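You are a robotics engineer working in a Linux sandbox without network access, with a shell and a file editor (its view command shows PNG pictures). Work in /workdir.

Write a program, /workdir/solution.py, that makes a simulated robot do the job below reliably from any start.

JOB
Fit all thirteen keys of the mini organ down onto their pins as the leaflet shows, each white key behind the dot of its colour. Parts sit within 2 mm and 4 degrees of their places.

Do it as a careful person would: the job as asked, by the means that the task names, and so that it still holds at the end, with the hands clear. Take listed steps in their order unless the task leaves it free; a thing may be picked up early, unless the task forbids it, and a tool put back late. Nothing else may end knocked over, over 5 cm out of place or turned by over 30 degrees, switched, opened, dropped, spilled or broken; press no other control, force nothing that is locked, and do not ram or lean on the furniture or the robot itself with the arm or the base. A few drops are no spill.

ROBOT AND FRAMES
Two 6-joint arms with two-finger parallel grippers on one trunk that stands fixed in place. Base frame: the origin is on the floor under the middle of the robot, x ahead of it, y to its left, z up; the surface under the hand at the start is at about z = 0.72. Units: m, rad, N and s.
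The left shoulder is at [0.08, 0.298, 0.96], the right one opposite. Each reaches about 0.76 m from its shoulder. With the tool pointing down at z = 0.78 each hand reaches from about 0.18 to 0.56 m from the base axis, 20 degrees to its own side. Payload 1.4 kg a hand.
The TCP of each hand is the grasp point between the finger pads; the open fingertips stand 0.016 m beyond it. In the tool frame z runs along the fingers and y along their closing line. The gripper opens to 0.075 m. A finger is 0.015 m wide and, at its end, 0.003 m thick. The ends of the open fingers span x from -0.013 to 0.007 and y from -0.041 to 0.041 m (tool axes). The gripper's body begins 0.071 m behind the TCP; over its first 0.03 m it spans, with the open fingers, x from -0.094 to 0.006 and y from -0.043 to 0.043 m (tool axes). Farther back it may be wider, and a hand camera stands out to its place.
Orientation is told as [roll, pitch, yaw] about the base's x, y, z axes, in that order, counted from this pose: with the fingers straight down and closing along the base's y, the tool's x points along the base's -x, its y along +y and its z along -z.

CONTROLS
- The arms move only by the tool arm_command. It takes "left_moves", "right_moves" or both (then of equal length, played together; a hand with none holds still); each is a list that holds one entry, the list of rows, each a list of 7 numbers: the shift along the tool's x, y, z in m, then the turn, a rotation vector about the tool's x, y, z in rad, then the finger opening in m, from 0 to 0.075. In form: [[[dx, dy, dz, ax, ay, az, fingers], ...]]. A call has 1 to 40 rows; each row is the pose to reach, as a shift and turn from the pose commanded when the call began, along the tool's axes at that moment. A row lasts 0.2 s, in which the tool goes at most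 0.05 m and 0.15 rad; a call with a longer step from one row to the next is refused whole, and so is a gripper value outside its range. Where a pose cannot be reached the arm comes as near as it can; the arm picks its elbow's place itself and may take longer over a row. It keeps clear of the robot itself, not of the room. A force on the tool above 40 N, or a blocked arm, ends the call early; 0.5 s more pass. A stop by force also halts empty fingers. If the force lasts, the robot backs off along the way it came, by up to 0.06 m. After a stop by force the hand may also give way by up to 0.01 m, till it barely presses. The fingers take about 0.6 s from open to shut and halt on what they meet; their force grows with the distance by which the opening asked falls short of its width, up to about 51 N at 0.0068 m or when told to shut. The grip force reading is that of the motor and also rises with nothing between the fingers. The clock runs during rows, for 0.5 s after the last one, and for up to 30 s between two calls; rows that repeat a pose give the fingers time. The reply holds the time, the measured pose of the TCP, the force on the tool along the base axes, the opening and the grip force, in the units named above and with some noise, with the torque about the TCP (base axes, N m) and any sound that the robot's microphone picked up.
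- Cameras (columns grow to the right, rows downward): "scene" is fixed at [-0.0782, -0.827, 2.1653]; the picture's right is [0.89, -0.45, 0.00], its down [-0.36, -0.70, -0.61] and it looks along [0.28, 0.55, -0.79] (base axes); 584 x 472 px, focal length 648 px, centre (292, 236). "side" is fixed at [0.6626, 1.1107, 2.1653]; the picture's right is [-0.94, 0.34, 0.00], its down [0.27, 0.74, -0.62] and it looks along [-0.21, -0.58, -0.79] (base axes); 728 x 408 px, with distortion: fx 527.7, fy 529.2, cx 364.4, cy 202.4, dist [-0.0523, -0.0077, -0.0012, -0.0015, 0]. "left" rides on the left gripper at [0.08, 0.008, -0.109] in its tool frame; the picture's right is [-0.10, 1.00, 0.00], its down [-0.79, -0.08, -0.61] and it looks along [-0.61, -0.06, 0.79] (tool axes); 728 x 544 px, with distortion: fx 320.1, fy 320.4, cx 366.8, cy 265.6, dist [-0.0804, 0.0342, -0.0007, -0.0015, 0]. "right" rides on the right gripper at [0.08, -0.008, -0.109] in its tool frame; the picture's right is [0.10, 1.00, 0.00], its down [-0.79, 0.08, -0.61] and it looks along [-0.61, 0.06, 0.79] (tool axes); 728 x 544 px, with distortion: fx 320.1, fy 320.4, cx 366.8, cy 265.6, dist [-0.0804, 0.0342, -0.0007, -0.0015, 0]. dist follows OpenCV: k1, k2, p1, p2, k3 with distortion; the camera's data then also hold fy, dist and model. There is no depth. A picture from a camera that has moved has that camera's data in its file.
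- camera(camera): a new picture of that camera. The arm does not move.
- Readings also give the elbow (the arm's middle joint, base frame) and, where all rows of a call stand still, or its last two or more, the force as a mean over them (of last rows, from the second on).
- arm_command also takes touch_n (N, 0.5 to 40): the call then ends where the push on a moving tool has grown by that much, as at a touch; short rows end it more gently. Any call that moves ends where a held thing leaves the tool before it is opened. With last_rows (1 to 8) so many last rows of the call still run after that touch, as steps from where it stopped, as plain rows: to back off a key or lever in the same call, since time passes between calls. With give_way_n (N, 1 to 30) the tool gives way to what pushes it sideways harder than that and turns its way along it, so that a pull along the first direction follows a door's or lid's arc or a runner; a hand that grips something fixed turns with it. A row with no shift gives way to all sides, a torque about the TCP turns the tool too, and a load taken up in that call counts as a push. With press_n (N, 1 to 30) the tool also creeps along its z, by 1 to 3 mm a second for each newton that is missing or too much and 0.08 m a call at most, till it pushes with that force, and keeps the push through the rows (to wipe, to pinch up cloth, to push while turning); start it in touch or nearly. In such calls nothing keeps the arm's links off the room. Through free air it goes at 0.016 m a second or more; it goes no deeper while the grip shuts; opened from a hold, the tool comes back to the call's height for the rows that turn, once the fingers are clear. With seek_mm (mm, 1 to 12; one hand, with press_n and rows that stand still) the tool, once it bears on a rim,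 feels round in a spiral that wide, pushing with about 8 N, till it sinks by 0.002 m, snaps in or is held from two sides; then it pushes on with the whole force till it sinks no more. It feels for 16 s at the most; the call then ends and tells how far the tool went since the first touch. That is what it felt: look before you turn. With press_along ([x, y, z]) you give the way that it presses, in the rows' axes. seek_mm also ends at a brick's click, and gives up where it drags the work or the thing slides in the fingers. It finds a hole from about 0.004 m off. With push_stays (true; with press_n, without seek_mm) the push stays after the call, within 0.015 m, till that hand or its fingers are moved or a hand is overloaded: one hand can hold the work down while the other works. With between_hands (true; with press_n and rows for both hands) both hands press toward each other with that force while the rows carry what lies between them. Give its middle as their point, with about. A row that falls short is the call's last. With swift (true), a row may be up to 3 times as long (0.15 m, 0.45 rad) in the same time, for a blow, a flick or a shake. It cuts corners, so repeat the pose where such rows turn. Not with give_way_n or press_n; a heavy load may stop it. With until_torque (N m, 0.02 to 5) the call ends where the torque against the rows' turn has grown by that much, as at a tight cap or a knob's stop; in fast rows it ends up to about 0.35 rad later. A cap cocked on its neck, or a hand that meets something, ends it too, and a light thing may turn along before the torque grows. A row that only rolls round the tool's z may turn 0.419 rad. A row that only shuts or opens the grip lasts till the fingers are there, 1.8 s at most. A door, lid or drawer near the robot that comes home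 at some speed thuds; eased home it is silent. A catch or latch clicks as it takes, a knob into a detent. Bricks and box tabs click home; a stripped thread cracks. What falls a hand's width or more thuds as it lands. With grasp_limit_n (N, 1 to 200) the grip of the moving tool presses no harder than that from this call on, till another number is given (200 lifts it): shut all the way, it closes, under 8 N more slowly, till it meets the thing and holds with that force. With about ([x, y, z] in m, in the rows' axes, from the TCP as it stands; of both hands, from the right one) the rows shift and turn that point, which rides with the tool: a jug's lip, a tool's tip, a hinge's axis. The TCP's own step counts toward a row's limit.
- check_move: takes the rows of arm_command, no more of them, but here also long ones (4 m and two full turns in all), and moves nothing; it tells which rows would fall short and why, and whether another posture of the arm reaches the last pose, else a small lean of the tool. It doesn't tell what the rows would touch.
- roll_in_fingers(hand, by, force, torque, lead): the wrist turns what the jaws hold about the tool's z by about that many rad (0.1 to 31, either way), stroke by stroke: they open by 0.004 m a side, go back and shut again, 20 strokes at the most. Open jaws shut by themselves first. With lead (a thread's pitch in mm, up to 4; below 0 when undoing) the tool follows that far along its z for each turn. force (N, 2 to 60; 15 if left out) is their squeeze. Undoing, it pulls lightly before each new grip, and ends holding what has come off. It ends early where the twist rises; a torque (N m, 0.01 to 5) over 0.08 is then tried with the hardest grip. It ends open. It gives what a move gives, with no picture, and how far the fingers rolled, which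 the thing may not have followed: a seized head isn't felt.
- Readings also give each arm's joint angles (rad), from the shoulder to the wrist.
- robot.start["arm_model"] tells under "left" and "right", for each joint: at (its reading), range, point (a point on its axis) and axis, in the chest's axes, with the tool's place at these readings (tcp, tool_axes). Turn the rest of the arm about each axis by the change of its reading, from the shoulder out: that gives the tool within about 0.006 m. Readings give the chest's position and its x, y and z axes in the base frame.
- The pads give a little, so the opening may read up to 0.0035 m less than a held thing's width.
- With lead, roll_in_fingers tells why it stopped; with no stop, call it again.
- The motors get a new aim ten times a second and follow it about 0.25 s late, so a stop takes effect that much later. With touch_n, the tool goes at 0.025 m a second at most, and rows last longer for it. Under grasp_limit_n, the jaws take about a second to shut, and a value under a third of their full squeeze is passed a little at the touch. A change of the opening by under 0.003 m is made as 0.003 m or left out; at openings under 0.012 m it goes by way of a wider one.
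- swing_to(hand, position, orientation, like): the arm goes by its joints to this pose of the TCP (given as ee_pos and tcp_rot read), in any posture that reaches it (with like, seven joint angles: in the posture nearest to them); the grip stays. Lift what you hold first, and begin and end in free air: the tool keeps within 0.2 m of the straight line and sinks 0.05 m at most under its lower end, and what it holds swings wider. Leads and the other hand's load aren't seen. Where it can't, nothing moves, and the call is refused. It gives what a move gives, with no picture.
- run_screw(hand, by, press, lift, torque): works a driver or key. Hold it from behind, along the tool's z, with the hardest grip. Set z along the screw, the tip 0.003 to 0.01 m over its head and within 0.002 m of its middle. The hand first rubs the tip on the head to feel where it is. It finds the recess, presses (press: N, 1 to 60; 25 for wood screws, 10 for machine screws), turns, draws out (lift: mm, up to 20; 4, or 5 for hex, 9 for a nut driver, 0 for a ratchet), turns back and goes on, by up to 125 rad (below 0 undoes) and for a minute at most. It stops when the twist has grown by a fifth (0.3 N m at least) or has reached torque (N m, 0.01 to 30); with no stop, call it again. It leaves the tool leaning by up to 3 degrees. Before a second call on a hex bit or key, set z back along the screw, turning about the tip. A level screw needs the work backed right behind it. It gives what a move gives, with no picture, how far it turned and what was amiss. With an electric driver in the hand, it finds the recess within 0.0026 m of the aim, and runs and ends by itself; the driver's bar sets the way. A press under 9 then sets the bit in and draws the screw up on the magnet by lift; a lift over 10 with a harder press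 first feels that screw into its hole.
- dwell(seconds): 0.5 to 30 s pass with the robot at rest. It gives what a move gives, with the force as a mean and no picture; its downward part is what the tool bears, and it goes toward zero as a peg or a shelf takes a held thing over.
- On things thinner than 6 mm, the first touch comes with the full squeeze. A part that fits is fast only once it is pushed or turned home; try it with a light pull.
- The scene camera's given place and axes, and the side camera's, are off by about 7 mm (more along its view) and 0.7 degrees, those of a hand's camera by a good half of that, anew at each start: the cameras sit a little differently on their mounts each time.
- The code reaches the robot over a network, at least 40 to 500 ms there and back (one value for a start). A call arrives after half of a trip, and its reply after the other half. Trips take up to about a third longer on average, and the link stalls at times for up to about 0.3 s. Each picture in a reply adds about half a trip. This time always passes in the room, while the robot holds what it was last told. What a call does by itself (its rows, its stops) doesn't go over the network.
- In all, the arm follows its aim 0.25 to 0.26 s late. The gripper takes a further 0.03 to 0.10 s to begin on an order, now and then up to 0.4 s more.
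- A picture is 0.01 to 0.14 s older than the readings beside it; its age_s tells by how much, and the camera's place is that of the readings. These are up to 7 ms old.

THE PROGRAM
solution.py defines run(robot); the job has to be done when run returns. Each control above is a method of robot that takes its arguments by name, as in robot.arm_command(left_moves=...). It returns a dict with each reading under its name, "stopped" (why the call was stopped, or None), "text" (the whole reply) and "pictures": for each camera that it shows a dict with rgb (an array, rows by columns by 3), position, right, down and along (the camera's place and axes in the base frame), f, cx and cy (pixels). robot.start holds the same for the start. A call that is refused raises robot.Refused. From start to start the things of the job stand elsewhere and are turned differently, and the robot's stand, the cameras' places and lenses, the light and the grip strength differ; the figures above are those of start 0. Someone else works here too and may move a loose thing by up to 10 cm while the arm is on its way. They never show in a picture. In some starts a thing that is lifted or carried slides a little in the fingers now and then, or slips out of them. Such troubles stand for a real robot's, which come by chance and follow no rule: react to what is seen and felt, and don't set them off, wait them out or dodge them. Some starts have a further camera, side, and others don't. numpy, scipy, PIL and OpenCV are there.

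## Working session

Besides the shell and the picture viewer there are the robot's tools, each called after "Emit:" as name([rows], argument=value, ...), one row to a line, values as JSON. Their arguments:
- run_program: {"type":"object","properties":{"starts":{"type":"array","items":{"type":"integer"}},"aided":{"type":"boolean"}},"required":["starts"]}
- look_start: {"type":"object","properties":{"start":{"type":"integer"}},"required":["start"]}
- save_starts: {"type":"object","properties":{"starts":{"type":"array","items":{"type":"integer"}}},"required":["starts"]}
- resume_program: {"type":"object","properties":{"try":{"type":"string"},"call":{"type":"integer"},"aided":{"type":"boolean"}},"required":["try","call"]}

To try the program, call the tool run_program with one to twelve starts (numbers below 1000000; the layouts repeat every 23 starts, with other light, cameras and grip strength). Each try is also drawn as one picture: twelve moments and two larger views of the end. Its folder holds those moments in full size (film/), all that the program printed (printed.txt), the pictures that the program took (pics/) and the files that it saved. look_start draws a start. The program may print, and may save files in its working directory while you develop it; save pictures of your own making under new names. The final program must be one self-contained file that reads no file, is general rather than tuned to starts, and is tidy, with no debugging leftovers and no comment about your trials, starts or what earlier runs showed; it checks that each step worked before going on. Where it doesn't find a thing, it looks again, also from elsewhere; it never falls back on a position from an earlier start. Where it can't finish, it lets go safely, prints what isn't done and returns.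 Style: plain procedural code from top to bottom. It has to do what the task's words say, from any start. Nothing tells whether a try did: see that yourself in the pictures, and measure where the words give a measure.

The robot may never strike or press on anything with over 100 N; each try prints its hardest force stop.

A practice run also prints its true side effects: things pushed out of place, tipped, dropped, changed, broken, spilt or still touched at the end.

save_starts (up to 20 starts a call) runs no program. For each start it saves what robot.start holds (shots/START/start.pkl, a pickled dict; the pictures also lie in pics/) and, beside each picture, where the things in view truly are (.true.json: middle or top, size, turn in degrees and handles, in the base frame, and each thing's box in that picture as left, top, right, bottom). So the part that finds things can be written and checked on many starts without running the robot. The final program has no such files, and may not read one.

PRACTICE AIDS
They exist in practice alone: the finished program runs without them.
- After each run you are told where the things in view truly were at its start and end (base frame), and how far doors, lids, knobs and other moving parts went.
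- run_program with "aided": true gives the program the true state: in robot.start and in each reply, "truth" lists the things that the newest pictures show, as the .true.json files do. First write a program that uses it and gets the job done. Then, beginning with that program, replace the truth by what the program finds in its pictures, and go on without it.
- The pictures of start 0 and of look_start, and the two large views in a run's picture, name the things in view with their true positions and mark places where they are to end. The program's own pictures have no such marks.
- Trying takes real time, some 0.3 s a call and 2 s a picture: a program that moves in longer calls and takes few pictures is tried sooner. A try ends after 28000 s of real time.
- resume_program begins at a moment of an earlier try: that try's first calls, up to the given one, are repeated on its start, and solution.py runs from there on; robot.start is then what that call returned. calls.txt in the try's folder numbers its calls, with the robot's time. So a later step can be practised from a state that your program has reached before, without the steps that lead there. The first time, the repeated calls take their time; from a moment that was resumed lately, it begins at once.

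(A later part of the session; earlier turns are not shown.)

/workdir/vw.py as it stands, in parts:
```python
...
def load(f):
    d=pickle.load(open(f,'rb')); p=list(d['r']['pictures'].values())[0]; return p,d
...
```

```bash
cd /workdir && ls && cat k0.py lib1.py
```

```text
bundle.pkl
exp1.py
exp2.py
exp3.py
exp4.py
exp5.py
geo.py
k0.py
kin.py
lib0.py
lib1.py
pics
poses.pkl
runs
shots
solution.py
start0
summ.py
t1.out
t1.py
t2.py
t3.py
t4.py
t5.py
t6.py
t7.py
v
vis.py
vw.py
import numpy as np, pickle
from scipy.spatial.transform import Rotation as Rot
R0=np.diag([-1.,1.,-1.])
def rpy2R(r): return Rot.from_euler('xyz',r).as_matrix()@R0
def R2rpy(R): return Rot.from_matrix(R@R0.T).as_euler('xyz')
def rotv(w):
    t=np.linalg.norm(w)
    if t<1e-12: return np.eye(3)
    k=np.asarray(w)/t; K=np.array([[0,-k[2],k[1]],[k[2],0,-k[0]],[-k[1],k[0],0]])
    return np.eye(3)+np.sin(t)*K+(1-np.cos(t))*K@K
def logR(R): return Rot.from_matrix(R).as_rotvec()
J6=[0,1,3,4,5,6]
def arm(start,h):
    m=start['arm_model'][h]; c=np.array(start['chest position'])
    ax=np.array(m['axis'])[J6]; ax/=np.linalg.norm(ax,axis=1)[:,None]
    U,_,V=np.linalg.svd(np.array(m['tool_axes']).T)
    return dict(at=np.array(m['at'])[J6],lim=np.array(m['range'])[J6],pt=np.array(m['point'])[J6]+c,ax=ax,tcp=np.array(m['tcp'])+c,R=U@V)
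def fk(A,q):
    R=np.eye(3);t=np.zeros(3);P=[];X=[]
    for i in range(6):
        P.append(R@A['pt'][i]+t);X.append(R@A['ax'][i])
        Ri=rotv(A['ax'][i]*(q[i]-A['at'][i]))
        t=t+R@(A['pt'][i]-Ri@A['pt'][i]);R=R@Ri
    p=R@A['tcp']+t
    X=np.array(X);P=np.array(P)
    return p,R@A['R'],np.vstack([np.cross(X,p-P).T,X.T]),P
def ik(A,p,R,q0=None,margin=0.02):
    q=A['at'].copy() if q0 is None else q0.copy()
    for it in range(60):
        pp,RR,J,_=fk(A,q)
        e=np.r_[p-pp,0.2*logR(R@RR.T)]
        if np.linalg.norm(e)<1e-5: break
        J=J*np.r_[1,1,1,.2,.2,.2][:,None]
        dq=np.linalg.solve(J.T@J+1e-5*np.eye(6),J.T@e)
        dq*=min(1,0.4/np.abs(dq).max())
        q=np.clip(q+dq,A['lim'][:,0]+margin,A['lim'][:,1]-margin)
    return q,np.linalg.norm(e)
import cv2, time
np.set_printoptions(precision=4,suppress=True,linewidth=200)
S={}
def init(robot):
    S['robot']=robot; S['last']=robot.start
    for h in ('left','right'):
        S[h]=dict(p=np.array(robot.start[h+'_ee_pos']),R=rpy2R(robot.start[h+'_tcp_rot']),g=0.075,A=arm(robot.start,h))
def rows_to(h,p,R,g,step=0.04,astep=0.12,hold=0):
    c=S[h]
    d=c['R'].T@(np.array(p)-c['p']); w=Rot.from_matrix(c['R'].T@R).as_rotvec()
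    n=max(1,int(np.ceil(max(np.linalg.norm(d)/step,np.linalg.norm(w)/astep))))
    q=np.array(S['last'][h+'_joint angles'])[J6]
    for i in range(1,n+1):
        q,e=ik(c['A'],c['p']+c['R']@d*i/n,c['R']@rotv(w*i/n),q)
        if e>1e-3: raise RuntimeError('unreachable %s %s %s %s'%(h,p,i,q))
    rows=[[*map(float,d*i/n),*map(float,w*i/n),float(g)] for i in range(1,n+1)]
    return rows+[rows[-1]]*hold
def move(h,p=None,rpy=None,g=None,step=0.04,hold=0,R=None,**kw):
    c=S[h]
    p=c['p'] if p is None else np.array(p,float)
    if R is None: R=c['R'] if rpy is None else rpy2R(rpy)
    g=c['g'] if g is None else g
    r=S['robot'].arm_command(**{h+'_moves':[rows_to(h,p,R,g,step,hold=hold)]},**kw)
    c.update(p=p,R=R,g=g); S['last']=r
    print(h[0],'cmd',p,np.round(R2rpy(R),3),'err',np.round((r[h+'_ee_pos']-p)*1e3,1),np.round(logR(rpy2R(r[h+'_tcp_rot'])@R.T),3),'F',r[h+'_contact_force'],'gap',r[h+'_finger_gap'],r[h+'_grip_force'],'t',r['clock'],r['stopped'] or '')
    return r
def snap(cam,name):
    r=S['robot'].camera(camera=cam)
    pickle.dump(dict(r=r,last={k:v for k,v in S['last'].items() if k!='pictures'}),open(name+'.pkl','wb'))
    return r
```

```bash
cd /workdir && cat vis.py geo.py vw.py t1.py
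```

```text
import numpy as np, cv2, pickle
from k0 import *
def pose(R,t):
    T=np.eye(4);T[:3,:3]=R;T[:3,3]=t;return T
def inv(T): return pose(T[:3,:3].T,-T[:3,:3].T@T[:3,3])
def app(T,P): return P@T[:3,:3].T+T[:3,3]
def flat(x,y,yaw,z=0.72): return pose(rotv([0,0,yaw]),[x,y,z])
def twist(v): return pose(rotv(v[3:6]),v[:3])
def make_view(p):
    U,_,V=np.linalg.svd(np.array([p['right'],p['down'],p['along']]).T)
    raw=cv2.GaussianBlur(p['rgb'].astype(np.float32),(0,0),0.7)
    return dict(T=pose(U@V,p['position']),raw=raw,log=np.log(raw+6),rgb=p['rgb'],
                K=(p['f'],p.get('fy',p['f']),p['cx'],p['cy']),dist=np.array(p.get('dist',[0]*5),float))
def project(v,C):
    z=np.maximum(C[...,2],1e-3);x=np.clip(C[...,0]/z,-3,3);y=np.clip(C[...,1]/z,-3,3)
    k1,k2,p1,p2,k3=v['dist'];r=np.minimum(x*x+y*y,3.0);s=1+r*(k1+r*(k2+r*k3))
    fx,fy,cx,cy=v['K']
    return np.stack([fx*(x*s+2*p1*x*y+p2*(r+2*x*x))+cx-0.5,fy*(y*s+p1*(r+2*y*y)+2*p2*x*y)+cy-0.5],-1)
def unproject(v,uv):
    fx,fy,cx,cy=v['K']
    n=cv2.undistortPointsIter(np.array(uv,float).reshape(-1,1,2),np.array([[fx,0,cx-.5],[0,fy,cy-.5],[0,0,1]]),v['dist'],None,None,(3,30,1e-9))[:,0]
    return np.c_[n,np.ones(len(n))]
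def sample(im,uv):
    uv=uv.astype(np.float32)
    return cv2.remap(im,uv[...,0],uv[...,1],cv2.INTER_LINEAR,borderMode=cv2.BORDER_REPLICATE)
def seg(a,b,out,face,w,step=3.0,trim=1.0,n=None):
    a=np.array(a,float);b=np.array(b,float);L=np.linalg.norm(b-a);t=(b-a)/L
    n=n or max(2,int(L/step))
    P=a+np.linspace(trim,L-trim,n)[:,None]*t
    return np.c_[P*1e-3,np.tile(np.r_[t,out,face,w],(n,1))]
def ring(c,r,w,n=16):
    a=np.arange(n)*2*np.pi/n;o=np.c_[np.cos(a),np.sin(a),0*a]
    return np.c_[(np.array(c)+r*o)*1e-3,-np.sin(a),np.cos(a),0*a,o,np.tile(np.r_[0,0,1,w],(n,1))]
def moved(E,T):
    R=T[:3,:3]
    return np.c_[app(T,E[:,:3]),E[:,3:6]@R.T,E[:,6:9]@R.T,E[:,9:12]@R.T,E[:,12:]]
def image_edges(v,C):
    uv=project(v,C[:,:3]);t=project(v,C[:,:3]+1e-4*C[:,3:6])-uv;o=project(v,C[:,:3]+1e-4*C[:,6:9])-uv
    n=np.c_[t[:,1],-t[:,0]];n/=np.linalg.norm(n,axis=1)[:,None]+1e-12
    n*=np.where((n*o).sum(1)<0,-1,1)[:,None]
    H,W=v['raw'].shape[:2]
    ok=(C[:,2]>0.02)&(uv[:,0]>4)&(uv[:,0]<W-5)&(uv[:,1]>4)&(uv[:,1]<H-5)&((C[:,9:12]*C[:,:3]).sum(1)<=-0.05*np.linalg.norm(C[:,:3],axis=1)*np.linalg.norm(C[:,9:12],axis=1))
    return uv,n,ok
def blocked(P,boxes):
    out=np.zeros(len(P),bool)
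    for T,lo,hi in boxes:
        Ti=inv(T);o=Ti[:3,3];d=P@Ti[:3,:3].T;d=np.where(np.abs(d)<1e-9,1e-9,d)
        a=(lo-o)/d;b=(hi-o)/d
        t0=np.minimum(a,b).max(1);t1=np.maximum(a,b).min(1)
        out|=(t0<t1)&(t1>0)&(t0<1-0.002/np.linalg.norm(P,axis=1))
    return out
def find_edges(v,uv,n,W,reach):
    r=int(np.ceil(reach))+3;k=np.arange(-r,r+1)
    g=uv[:,None]+k[None,:,None]*n[:,None]
    t=np.c_[n[:,1],-n[:,0]][:,None]
    raw=(sample(v['raw'],g)+sample(v['raw'],g+1.2*t)+sample(v['raw'],g-1.2*t))/3
    L=np.log(raw+6)
    d=L[:,:-2]-L[:,2:]
    s=np.where(np.abs(W).sum(1)[:,None]>0,(d*W[:,None]).sum(2),np.linalg.norm(d,axis=2)*0.6)
    peak=(s[:,2:-2]>=s[:,1:-3])&(s[:,2:-2]>=s[:,3:-1])
    sc=np.sqrt(np.maximum(s[:,2:-2],0))*peak*np.exp(-0.5*(k[3:-3]/reach)**2)
    j=sc.argmax(1)+3;i=np.arange(len(uv))
    strength=np.where(sc.max(1)>0,s[i,j-1],0)
    w=raw[i[:,None],j[:,None]+np.arange(-3,4)]
    stepv=w[:,1]-w[:,5]
    gr=np.maximum(((w[:,:-1]-w[:,1:])*stepv[:,None]).sum(2),0)**2
    sub=(gr*(np.arange(6)-2.5)).sum(1)/(gr.sum(1)+1e-9)
    return k[j]+sub,strength
def draw(v,C,ok=None,scale=2,gamma=0.7):
    uv,n,o=image_edges(v,C)
    if ok is not None: o&=ok
    im=cv2.resize((255*(v['rgb'][...,::-1]/255.)**gamma).astype(np.uint8),None,fx=scale,fy=scale,interpolation=cv2.INTER_CUBIC)
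    for p in uv[o]: cv2.circle(im,(int(round(((p[0]+.5)*scale-.5)*16)),int(round(((p[1]+.5)*scale-.5)*16))),14,(255,255,0),-1,cv2.LINE_AA,4)
    return cv2.rotate(im,cv2.ROTATE_180)
from vis import *
NAMES=['red','orange','yellow','green','blue','purple','pink','black']
G=dict(head=48.5,hw=11.25,H=20.8,dotx=16.,dotr=7.5)
TL=[(11.25,-1.85),(6.55,-6.55),(1.85,-11.25),(11.25,-1.18),(7.9,-4.54),(4.54,-7.9),(1.18,-11.25),(11.25,-11.25)]
for i,(a,b) in enumerate(TL): G['tl%d'%i]=a;G['tr%d'%i]=b
WH=(0,0.3,0.7);ANY=(0,0,0);UP=(0,0,1)
def white(i,G=G):
    h,w,H=G['head'],G['hw'],G['H'];l,r=G['tl%d'%i],G['tr%d'%i];L=135
    if i in (0,3,7): l=w
    if i in (2,6,7): r=-w
    E=[seg((0,w,H),(h,w,H),(0,1,0),UP,WH,n=14),seg((0,-w,H),(h,-w,H),(0,-1,0),UP,WH,n=14),
       seg((h,l,H),(L,l,H),(0,1,0),UP,WH,n=24),seg((h,r,H),(L,r,H),(0,-1,0),UP,WH,n=24),
       seg((L,l,H),(L,r,H),(1,0,0),UP,WH,n=6,trim=2),ring((G['dotx'],0,H),G['dotr'],ANY),
       seg((0,w,H),(0,-w,H),(-1,0,0),UP,WH,n=6,trim=2),
       seg((0,w,0),(0,-w,0),(0,0,-1),(-1,0,0),WH,n=6,trim=2)]
    if i not in (0,3,7): E.append(seg((h,l,H),(h,w,H),(1,0,0),UP,WH,n=3))
    if i not in (2,6,7): E.append(seg((h,r,H),(h,-w,H),(1,0,0),UP,WH,n=3))
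    E=np.vstack(E);E[:,0]-=0.0675
    return E
def truth(d):
    T=d['r']['truth'];return T['things'] if isinstance(T,dict) else T
def all_truth(s):
    import json
    th={}
    for c in ['scene','side','left','right']:
        for t in json.load(open(f'shots/{s%23}/pics/000_{c}.true.json'))['things']:
            if 'size' in t: th[(t['name'],tuple(t['centre']))]=t
    return list(th.values())
def tpose(t): return flat(t['centre'][0],t['centre'][1],np.radians(t['yaw']+90))
def grip_mask(v,uv,gap,h):
    c=(355 if h=='left' else 378);hw=gap*1200
    a=np.abs(uv[:,0]-c)
    return ((uv[:,1]>355)&(a<200+hw*0.7))|((uv[:,1]>205)&(a>hw-25)&(a<hw+25+(uv[:,1]-205)*0.85))
G.update(zb=10.,zf=14.,f0=-73.,f1=-49.,m0=-22.5,m1=-3.,r0=30.5,px=53.,zp=31.,zr=21.,rx0=-102.,rx1=-85.5,fdx=-94.,fdr=6.5,iw=95.,pitch=23.5,zc=33.)
G.update(sL=42.5,sw=6.5,stw=5.2,sH=32.,sh=21.,sfx=-35.,srx=42.5)
YR=(-1,1,0);NEU=(-1,0.5,0.5)
def frame(G=G):
    g=G;w=88;E=[]
    ln=lambda x,z,o,W,face=UP,n=30:seg((x,-w,z),(x,w,z),o,face,W,n=n)
    for x in (g['f1'],g['m1']): E.append(ln(x,g['zf'],(-1,0,0),YR))
    for x in (g['f0'],g['m0'],g['r0']): E.append(ln(x,g['zb'],(1,0,0),(0,0.8,0)))
    E.append(ln(g['px'],g['zf'],(1,0,0),(1,-0.3,-0.3)))
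    E.append(ln(g['px'],g['zp'],(0,0,-1),(0,0.5,0.5)))
    E.append(ln(g['rx1'],g['zr'],(-1,0,0),(0,0.8,0)))
    for i in range(8): E.append(ring((g['fdx'],(3.5-i)*g['pitch'],g['zr']),g['fdr'],ANY,n=12))
    for s in (1,-1):
        for a,b in ((g['f1']+7,g['m0']-1),(g['m1']+9,g['r0']-1)):
            E.append(seg((a,s*g['iw'],g['zb']),(b,s*g['iw'],g['zb']),(0,s,0),(0,-s,0),(0,0.8,0),n=6))
    return np.vstack(E)
def sharp(G=G):
    g=G;L,w,t,H,h,f,r=g['sL'],g['sw'],g['stw'],g['sH'],g['sh'],g['sfx'],g['srx'];DK=(-0.7,-0.3,0)
    E=[seg((r,t,H),(r,-t,H),(1,0,0),UP,ANY,n=5,trim=1.5),seg((f,t,H),(f,-t,H),(-1,0,0),UP,ANY,n=5,trim=1.5),
       seg((-L,w,h),(-L,-w,h),(-1,0,-1),(-1,0,0.7),ANY,n=5,trim=1.5)]
    for s in (1,-1):
        E+=[seg((f,s*t,H),(r,s*t,H),(0,s,0),UP,NEU,n=22),seg((f,s*t,H),(-L,s*w,h),(0,s,0),(-1,0,0.7),ANY,n=4),
            seg((-L,s*w,0),(L,s*w,0),(0,0,-1),(0,s,0),DK,n=16),
            seg((s*L,w,0),(s*L,-w,0),(0,0,-1),(s,0,0),DK,n=4),
            seg((L,s*w,0),(L,s*w,h),(1,0,0),(0,s,0),DK,n=6),seg((r,s*t,H),(L,s*w,h),(1,0,0),(0,s,0.1),DK,n=3),
            seg((-L,s*w,0),(-L,s*w,h),(-1,0,0),(0,s,0),DK,n=6)]
    return np.vstack(E)
def model(name,G=G):
    return frame(G) if name=='key frame' else sharp(G) if name=='sharp key' else white(NAMES.index(name[:-8]),G)
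def boxes(name):
    b=lambda *a:(np.array(a[:3])*1e-3,np.array(a[3:])*1e-3)
    if name=='key frame': return [b(-103,95.5,0,103,109,33),b(-103,-109,0,103,-95.5,33),b(-102,-95,0,-86,95,G['zr']-.7)]
    if name=='sharp key': return [b(-42,-6,0,42,6,21),b(-35,-4.7,21,41.5,4.7,31.5)]
    i=NAMES.index(name[:-8]);return [b(-67,-11,0.3,-19.5,11,20.3),b(-19.5,G['tr%d'%i]+.3,0.3,67,G['tl%d'%i]-.3,20.3)]
import sys,pickle,cv2,numpy as np
def load(f):
    d=pickle.load(open(f,'rb')); p=list(d['r']['pictures'].values())[0]; return p,d
def grid(ims,out,cols=2):
    while len(ims)%cols: ims.append(np.zeros_like(ims[0]))
    cv2.imwrite(out,np.vstack([np.hstack(ims[i:i+cols]) for i in range(0,len(ims),cols)]))
if __name__=='__main__':
    ims=[cv2.rotate(load(f)[0]['rgb'][...,::-1].copy(),cv2.ROTATE_180) for f in sys.argv[1:]]
    grid(ims,'v/a.png')
from geo import *
import vw,glob,sys
rng=np.random.default_rng(0)
def coarse(v,E,T0,gap,h):
    best=T0
    for sig,n,amp in ((6,3000,1),(3,1500,0.3)):
        ch=cv2.GaussianBlur(v['log']@np.float32(WH),(0,0),sig);gx=cv2.Sobel(ch,-1,1,0)/8*sig;gy=cv2.Sobel(ch,-1,0,1)/8*sig
        C=moved(E,inv(best));uv,nn,ok=image_edges(v,C);ok&=~grip_mask(v,uv,gap,h)&(np.abs(C[:,12:15]).sum(1)>0)
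        P=C[ok,:3][::2];nn=nn[ok][::2]
        if len(P)<20: return None
        D=rng.normal(size=(n,6))*np.r_[.006,.006,.006,.04,.04,.04]*amp;D[0]=0
        Rs=Rot.from_rotvec(D[:,3:]).as_matrix()
        U=project(v,np.einsum('nij,pj->npi',Rs,P)+D[:,None,:3])
        s=np.minimum(-(sample(gx,U)*nn[:,0]+sample(gy,U)*nn[:,1]),0.4).sum(1)
        best=best@inv(twist(D[s.argmax()]))
    return best
def refine(v,E,T,gap,h,reaches=(10,6,4,3,2,2),boxes=()):
    for reach in reaches:
        C=moved(E,inv(T));uv,n,ok=image_edges(v,C);ok&=~grip_mask(v,uv,gap,h)
        ok&=~blocked(C[:,:3],[(inv(T)@B,lo,hi) for B,lo,hi in boxes])
        off,st=find_edges(v,uv[ok],n[ok],C[ok,12:15],reach)
        P=C[ok,:3]
        J=np.stack([((project(v,app(twist(np.eye(6)[k]*1e-5),P))-uv[ok])*n[ok]).sum(1)/1e-5 for k in range(6)],1)
        d=np.zeros(6)
        for it in range(4):
            r=off-J@d;w=np.minimum(st/0.3,1)*(st>0.08)/(1+(r/(0.3*reach))**2)**2
            d=np.linalg.solve((J.T*w)@J+np.diag(1/np.r_[.01,.01,.01,.05,.05,.05]**2),(J.T*w)@off)
        T=T@inv(twist(d))
    return T,np.sqrt((w*r*r).sum()/w.sum()),(np.abs(r)<1)[st>0.08].sum()/len(r),len(r)
if __name__=='__main__':
  res={}
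  for s in (2,4,9,12):
    th=all_truth(s)
    E=np.vstack([moved(white(NAMES.index(t['name'][:-8])),tpose(t)) for t in th if 'dot' in t['name']])
    for f in sorted(glob.glob(f'runs/006_start{s}/*t_*.pkl')):
        if 'start.pkl' in f: continue
        p,d=vw.load(f);v=make_view(p);h='left' if 'left' in f else 'right';gap=d['last'][h+'_finger_gap']
        T=coarse(v,E,v['T'],gap,h)
        if T is None: continue
        T,rms,fr,n=refine(v,E,T,gap,h)
        res[f]=T
        print(f[10:-4],'%.2f %.2f %d'%(rms,fr,n),np.round((T[:3,3]-v['T'][:3,3])*1e3,1),np.round(np.degrees(logR(T[:3,:3]@v['T'][:3,:3].T)),1))
  pickle.dump(res,open('poses.pkl','wb'))
```

```bash
cd /workdir && cat t3.py t6.py t7.py exp4.py; python3 -c "
import pickle
G=pickle.load(open('bundle.pkl','rb'))[0]
print({k:round(float(v),2) for k,v in G.items()})"
```

```text
from geo import *
import vw,glob,scipy.sparse as sp,scipy.sparse.linalg as spl
res=pickle.load(open('poses.pkl','rb'))
fs=[f for f in res if '_s' not in f.split('/')[-1]]
V={};OB={}
for f in fs:
    p,d=vw.load(f);h='left' if 'left' in f else 'right';s=int(f.split('start')[1].split('/')[0])
    v=make_view(p);del v['log'];V[f]=(v,h,d['last'][h+'_finger_gap'],s)
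    if s not in OB: OB[s]=[[t['name'],np.r_[t['centre'][:2],np.radians(t['yaw']+90)],np.zeros(3)] for t in all_truth(s) if 'key' in t['name']]
keys=[k for k in G if k not in ('tl0','tl3','tl7','tr2','tr6','tr7','zc','sL')]
G['bloom']=0.;keys.append('bloom')
G0=dict(G)
names=sorted({o[0] for o in OB[2]})
oi={(s,j):len(keys)+3*k for k,(s,j) in enumerate((s,j) for s in OB for j in range(len(OB[s])))}
ci={f:len(keys)+3*len(oi)+6*k for k,f in enumerate(fs)};N=len(keys)+3*len(oi)+6*len(fs)
for reach in (8,6,4,3,3,2,2,2):
    M={n:model(n) for n in names};dM={n:np.stack([(model(n,{**G,k:G[k]+0.01})[:,:3]-M[n][:,:3])/0.01 for k in keys],1) for n in names}
    blocks=[]
    for f in fs:
        v,h,gap,s=V[f];Ti=inv(res[f])
        B=[(Ti@flat(*(o[1]+o[2])),lo,hi) for o in OB[s] for lo,hi in boxes(o[0])]
        for j,o in enumerate(OB[s]):
            T=Ti@flat(*(o[1]+o[2]));C=moved(M[o[0]],T);uv,n,ok=image_edges(v,C)
            ok&=~grip_mask(v,uv,gap,h)&(np.linalg.norm(C[:,:3],axis=1)<0.3)
            if ok.sum()<10: continue
            ok&=~blocked(C[:,:3],B)
            if ok.sum()<10: continue
            off,st=find_edges(v,uv[ok],n[ok],C[ok,12:15],reach);P=C[ok,:3]
            a=np.stack([((project(v,P+np.eye(3)[k]*1e-6)-uv[ok])*n[ok]).sum(1)/1e-6 for k in range(3)],1)
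            Jc=np.c_[a,np.cross(P,a)];al=a@T[:3,:3];aw=a@Ti[:3,:3]
            Jo=np.c_[aw[:,:2],np.cross(M[o[0]][ok,:3],al)[:,2]];Jg=np.einsum('nkj,nj->nk',dM[o[0]][ok],al)
            isw=(np.abs(C[ok,12:15]-WH).sum(1)<1e-6)*1.0;Jg[:,-1]=isw;off=off-G['bloom']*isw
            blocks.append((np.r_[np.arange(len(keys)),oi[s,j]+np.arange(3),ci[f]+np.arange(6)],np.c_[Jg,Jo,Jc],off,st,o[0]))
    x=np.zeros(N)
    for it in range(3):
        Hh=np.zeros((N,N));b=np.zeros(N);stat={}
        for ix,J,off,st,nm in blocks:
            r=off-J@x[ix];w=np.minimum(st/0.3,1)*(st>0.08)/(1+(r/(0.3*reach))**2)**2
            Hh[np.ix_(ix,ix)]+=(J.T*w)@J;b[ix]+=(J.T*w)@off
            stat.setdefault(nm[-7:],[]).append(r[st>0.08])
        pr=np.r_[np.full(len(keys),1/3.**2),np.tile(1/np.r_[.0003,.0003,.005]**2*5,len(oi)),np.tile(1/np.r_[.01,.01,.01,.05,.05,.05]**2,len(fs))]
        cur=np.zeros(N)
        for (s,j),k in oi.items(): cur[k:k+3]=OB[s][j][2]
        x=np.linalg.solve(Hh+np.diag(pr),b-pr*cur)
    for k,key in enumerate(keys): G[key]+=x[k]
    for (s,j),k in oi.items(): OB[s][j][2]+=x[k:k+3]
    for f in fs: res[f]=res[f]@inv(twist(x[ci[f]:ci[f]+6]))
    print(reach,{k:(round(float(np.median(np.abs(np.concatenate(a)))),2),round(float((np.abs(np.concatenate(a))<1).mean()),2)) for k,a in stat.items()})
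print({k:round(float(a),2) for k,a in G.items()})
print([np.round(o[2]*[1e3,1e3,57],2) for s in OB for o in OB[s] if o[0]=='key frame'])
pickle.dump((G,res,OB),open('bundle.pkl','wb'))
from geo import *
import vw,glob
from scipy.optimize import least_squares
np.set_printoptions(precision=2,suppress=True,linewidth=200)
g,res,OB=pickle.load(open('bundle.pkl','rb'))
for s in (2,4,9,12):
  st=pickle.load(open(f'runs/006_start{s}/start.pkl','rb'))
  for h in ('left','right'):
    A=arm(st,h);D=[];ef=[]
    for f in res:
        if f'start{s}/{h}' in f:
            p,d=vw.load(f);v=make_view(p);L=d['last']
            Tt=pose(rpy2R(L[h+'_tcp_rot']),L[h+'_ee_pos']);q0=np.array(L[h+'_joint angles'])[J6]
            q,_=ik(A,Tt[:3,3],Tt[:3,:3],q0,0);ef.append(q-q0)
            D.append((q,inv(Tt)@v['T'],res[f],f.split('_')[-1][:2]))
    M=D[0][1].copy();M[:3,3]=np.mean([d[1][:3,3] for d in D],0)
    def resid(x,flex):
        o=[]
        for q,_,T,n in D:
            p,R,J,P=fk(A,q);qq=q+x[:6]
            if flex: qq=qq+np.r_[0,x[12]*J[2,1],x[13]*J[2,2],0,0,0]
            p,R,_,_=fk(A,qq);E=inv(T)@pose(R,p)@M@twist(x[6:12]);w=logR(E[:3,:3])
            o.append(np.r_[(E[:3,3]+np.cross(w,[0,0,.15]))*1e3,np.degrees(w)*3])
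        return np.r_[np.ravel(o),x[:6]/0.05*.3,x[6:9]/0.004*.3,x[9:12]/0.007*.3,x[12:]/.05*.3]
    print(s,h,'fk-read mrad',np.abs(ef).max(0)*1e3,'mount',M[:3,3]*1e3)
    for flex in (0,1):
        r=least_squares(resid,np.zeros(14),args=(flex,),loss='soft_l1',f_scale=.5);e=r.fun[:len(D)*6].reshape(-1,6)/[1,1,1,3,3,3]
        print('   off',np.degrees(r.x[:6]),'cam',r.x[6:9]*1e3,np.degrees(r.x[9:12]),r.x[12:],'rms',np.sqrt((e**2).mean(0)))
from geo import *
import vw,glob
np.set_printoptions(precision=1,suppress=True,linewidth=200)
p,d=vw.load('runs/003_start1/leaf2.pkl');v=make_view(p);L=d['last']
M=inv(pose(rpy2R(L['left_tcp_rot']),L['left_ee_pos']))@v['T']
def bp(pts,ax,val):
    r=unproject(v,pts)@M[:3,:3].T;return (M[:3,3]+r*((val-M[ax,3])/r[:,ax])[:,None])*1e3
print(bp([(283,234),(288,245),(288,330),(287,415),(225,358)],1,-.0375))
print(bp([(446,218.5),(444,230),(453,300),(462,367.5),(504,338)],1,.0375))
print(bp([(280,235),(257.5,267.5),(210,310),(160,359),(146.5,381)],0,.007))
print(bp([(450,219),(475,250),(520,292.5),(570,335),(602.5,385),(380,378),(595,362)],0,.007))
for s in range(0,23,3):
    st=pickle.load(open(f'shots/{s}/start.pkl','rb'))
    for h in ('left','right'):
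        v=make_view(st['pictures'][h]);M=inv(pose(rpy2R(st[h+'_tcp_rot']),st[h+'_ee_pos']))@v['T']
        print(s,h,M[:3,3]*1e3,np.degrees(logR(M[:3,:3])),v['K'],st['pictures'][h]['rgb'].shape,end=' | ')
    print()
def reach(h,p,yaw,p0=0.0,roll=0):
    for pitch in np.arange(p0,-0.9,-0.05):
        q,e=ik(S[h]['A'],np.array(p),rpy2R([roll,pitch,yaw]))
        if e<1e-4 and q[2]>0.6 and abs(q[3])<1.5: return pitch
def look(h,p,yaw,name,p0=0.0,roll=0,g=None):
    pit=reach(h,p,yaw,p0,roll)
    if pit is None: print('skip',name); return
    try: move(h,p,[roll,pit,yaw],g=g,hold=1)
    except RuntimeError as e: print(e); return
    snap(h,name)
def run(robot):
    init(robot)
    T=robot.start['truth']; T=T['things'] if isinstance(T,dict) else T
    pickle.dump(robot.start,open('start.pkl','wb'))
    fr=[t for t in T if t['name']=='key frame']
    fx,fy=fr[0]['centre'][:2] if fr else (0.572,0.05)
    move('right',[0.28,-0.33,1.0],[0,0,0]); move('left',[0.28,0.33,1.0],[0,0,0])
    for h,s in (('left',1),('right',-1)):
        look(h,[0.27,s*0.3,1.0],0,h+'_s0',g=0.0)
        look(h,[0.40,s*0.3,1.0],0,h+'_s1',g=0.0)
        look(h,[0.30,s*0.08,1.0],0,h+'_s2',g=0.0)
        look(h,[fx-0.07,fy+s*0.05,0.88],0,h+'_f0',g=0.075)
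        look(h,[fx-0.04,fy+s*0.05,0.80],0,h+'_f1',g=0.03)
        look(h,[fx-0.04,fy+s*0.0,0.79],0,h+'_f2',-0.3,g=0.0)
        look(h,[fx-0.02,fy+s*0.06,0.80],-s*0.7,h+'_f3',g=0.05)
        look(h,[fx-0.03,fy+s*0.02,0.81],s*0.5,h+'_f4',g=0.02)
        look(h,[fx-0.18,fy+s*0.02,0.82],0,h+'_b0',g=0.03)
        look(h,[fx-0.18,fy+s*0.06,0.78],0,h+'_b1',g=0.03)
        look(h,[fx-0.18,fy+s*0.04,0.80],-s*1.2,h+'_b2',g=0.03)
        look(h,[fx-0.16,fy+s*0.2,0.80],0,h+'_w0',g=0.03)
        look(h,[fx+0.0,fy+s*0.2,0.80],0,h+'_w1',g=0.03)
        move(h,[0.28,s*0.33,1.0],[0,0,0])
{'head': 47.89, 'hw': 11.21, 'H': 21.11, 'dotx': 16.12, 'dotr': 7.75, 'tl0': 11.25, 'tr0': -1.89, 'tl1': 7.07, 'tr1': -6.83, 'tl2': 1.74, 'tr2': -11.25, 'tl3': 11.25, 'tr3': -1.84, 'tl4': 7.24, 'tr4': -4.35, 'tl5': 4.28, 'tr5': -7.09, 'tl6': 1.75, 'tr6': -11.25, 'tl7': 11.25, 'tr7': -11.25, 'zb': 12.43, 'zf': 15.99, 'f0': -74.14, 'f1': -49.77, 'm0': -24.21, 'm1': -3.67, 'r0': 27.82, 'px': 49.45, 'zp': 35.66, 'zr': 22.43, 'rx0': -102.0, 'rx1': -85.1, 'fdx': -94.5, 'fdr': 6.5, 'iw': 94.35, 'pitch': 23.49, 'zc': 33.0, 'sL': 42.5, 'sw': 6.27, 'stw': 5.25, 'sH': 32.23, 'sh': 21.13, 'sfx': -36.61, 'srx': 42.29, 'bloom': 0.2}
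```

View /workdir/start0/pics/000_scene.png

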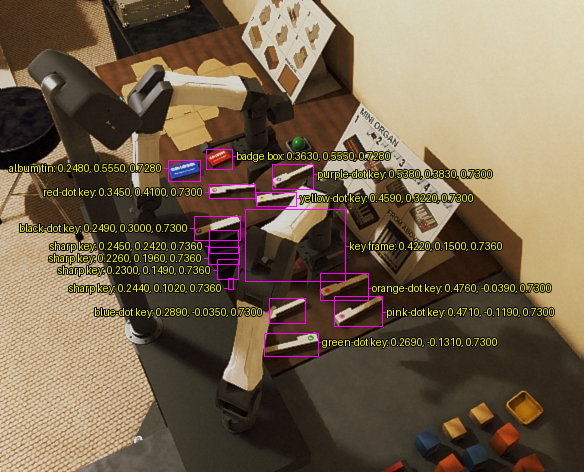

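```bash
cd /workdir && python3 vw.py runs/004_start1/grip.pkl runs/004_start1/lift.pkl runs/006_start2/left_f0.pkl runs/006_start2/left_s1.pkl
```

```text
(no output)
```

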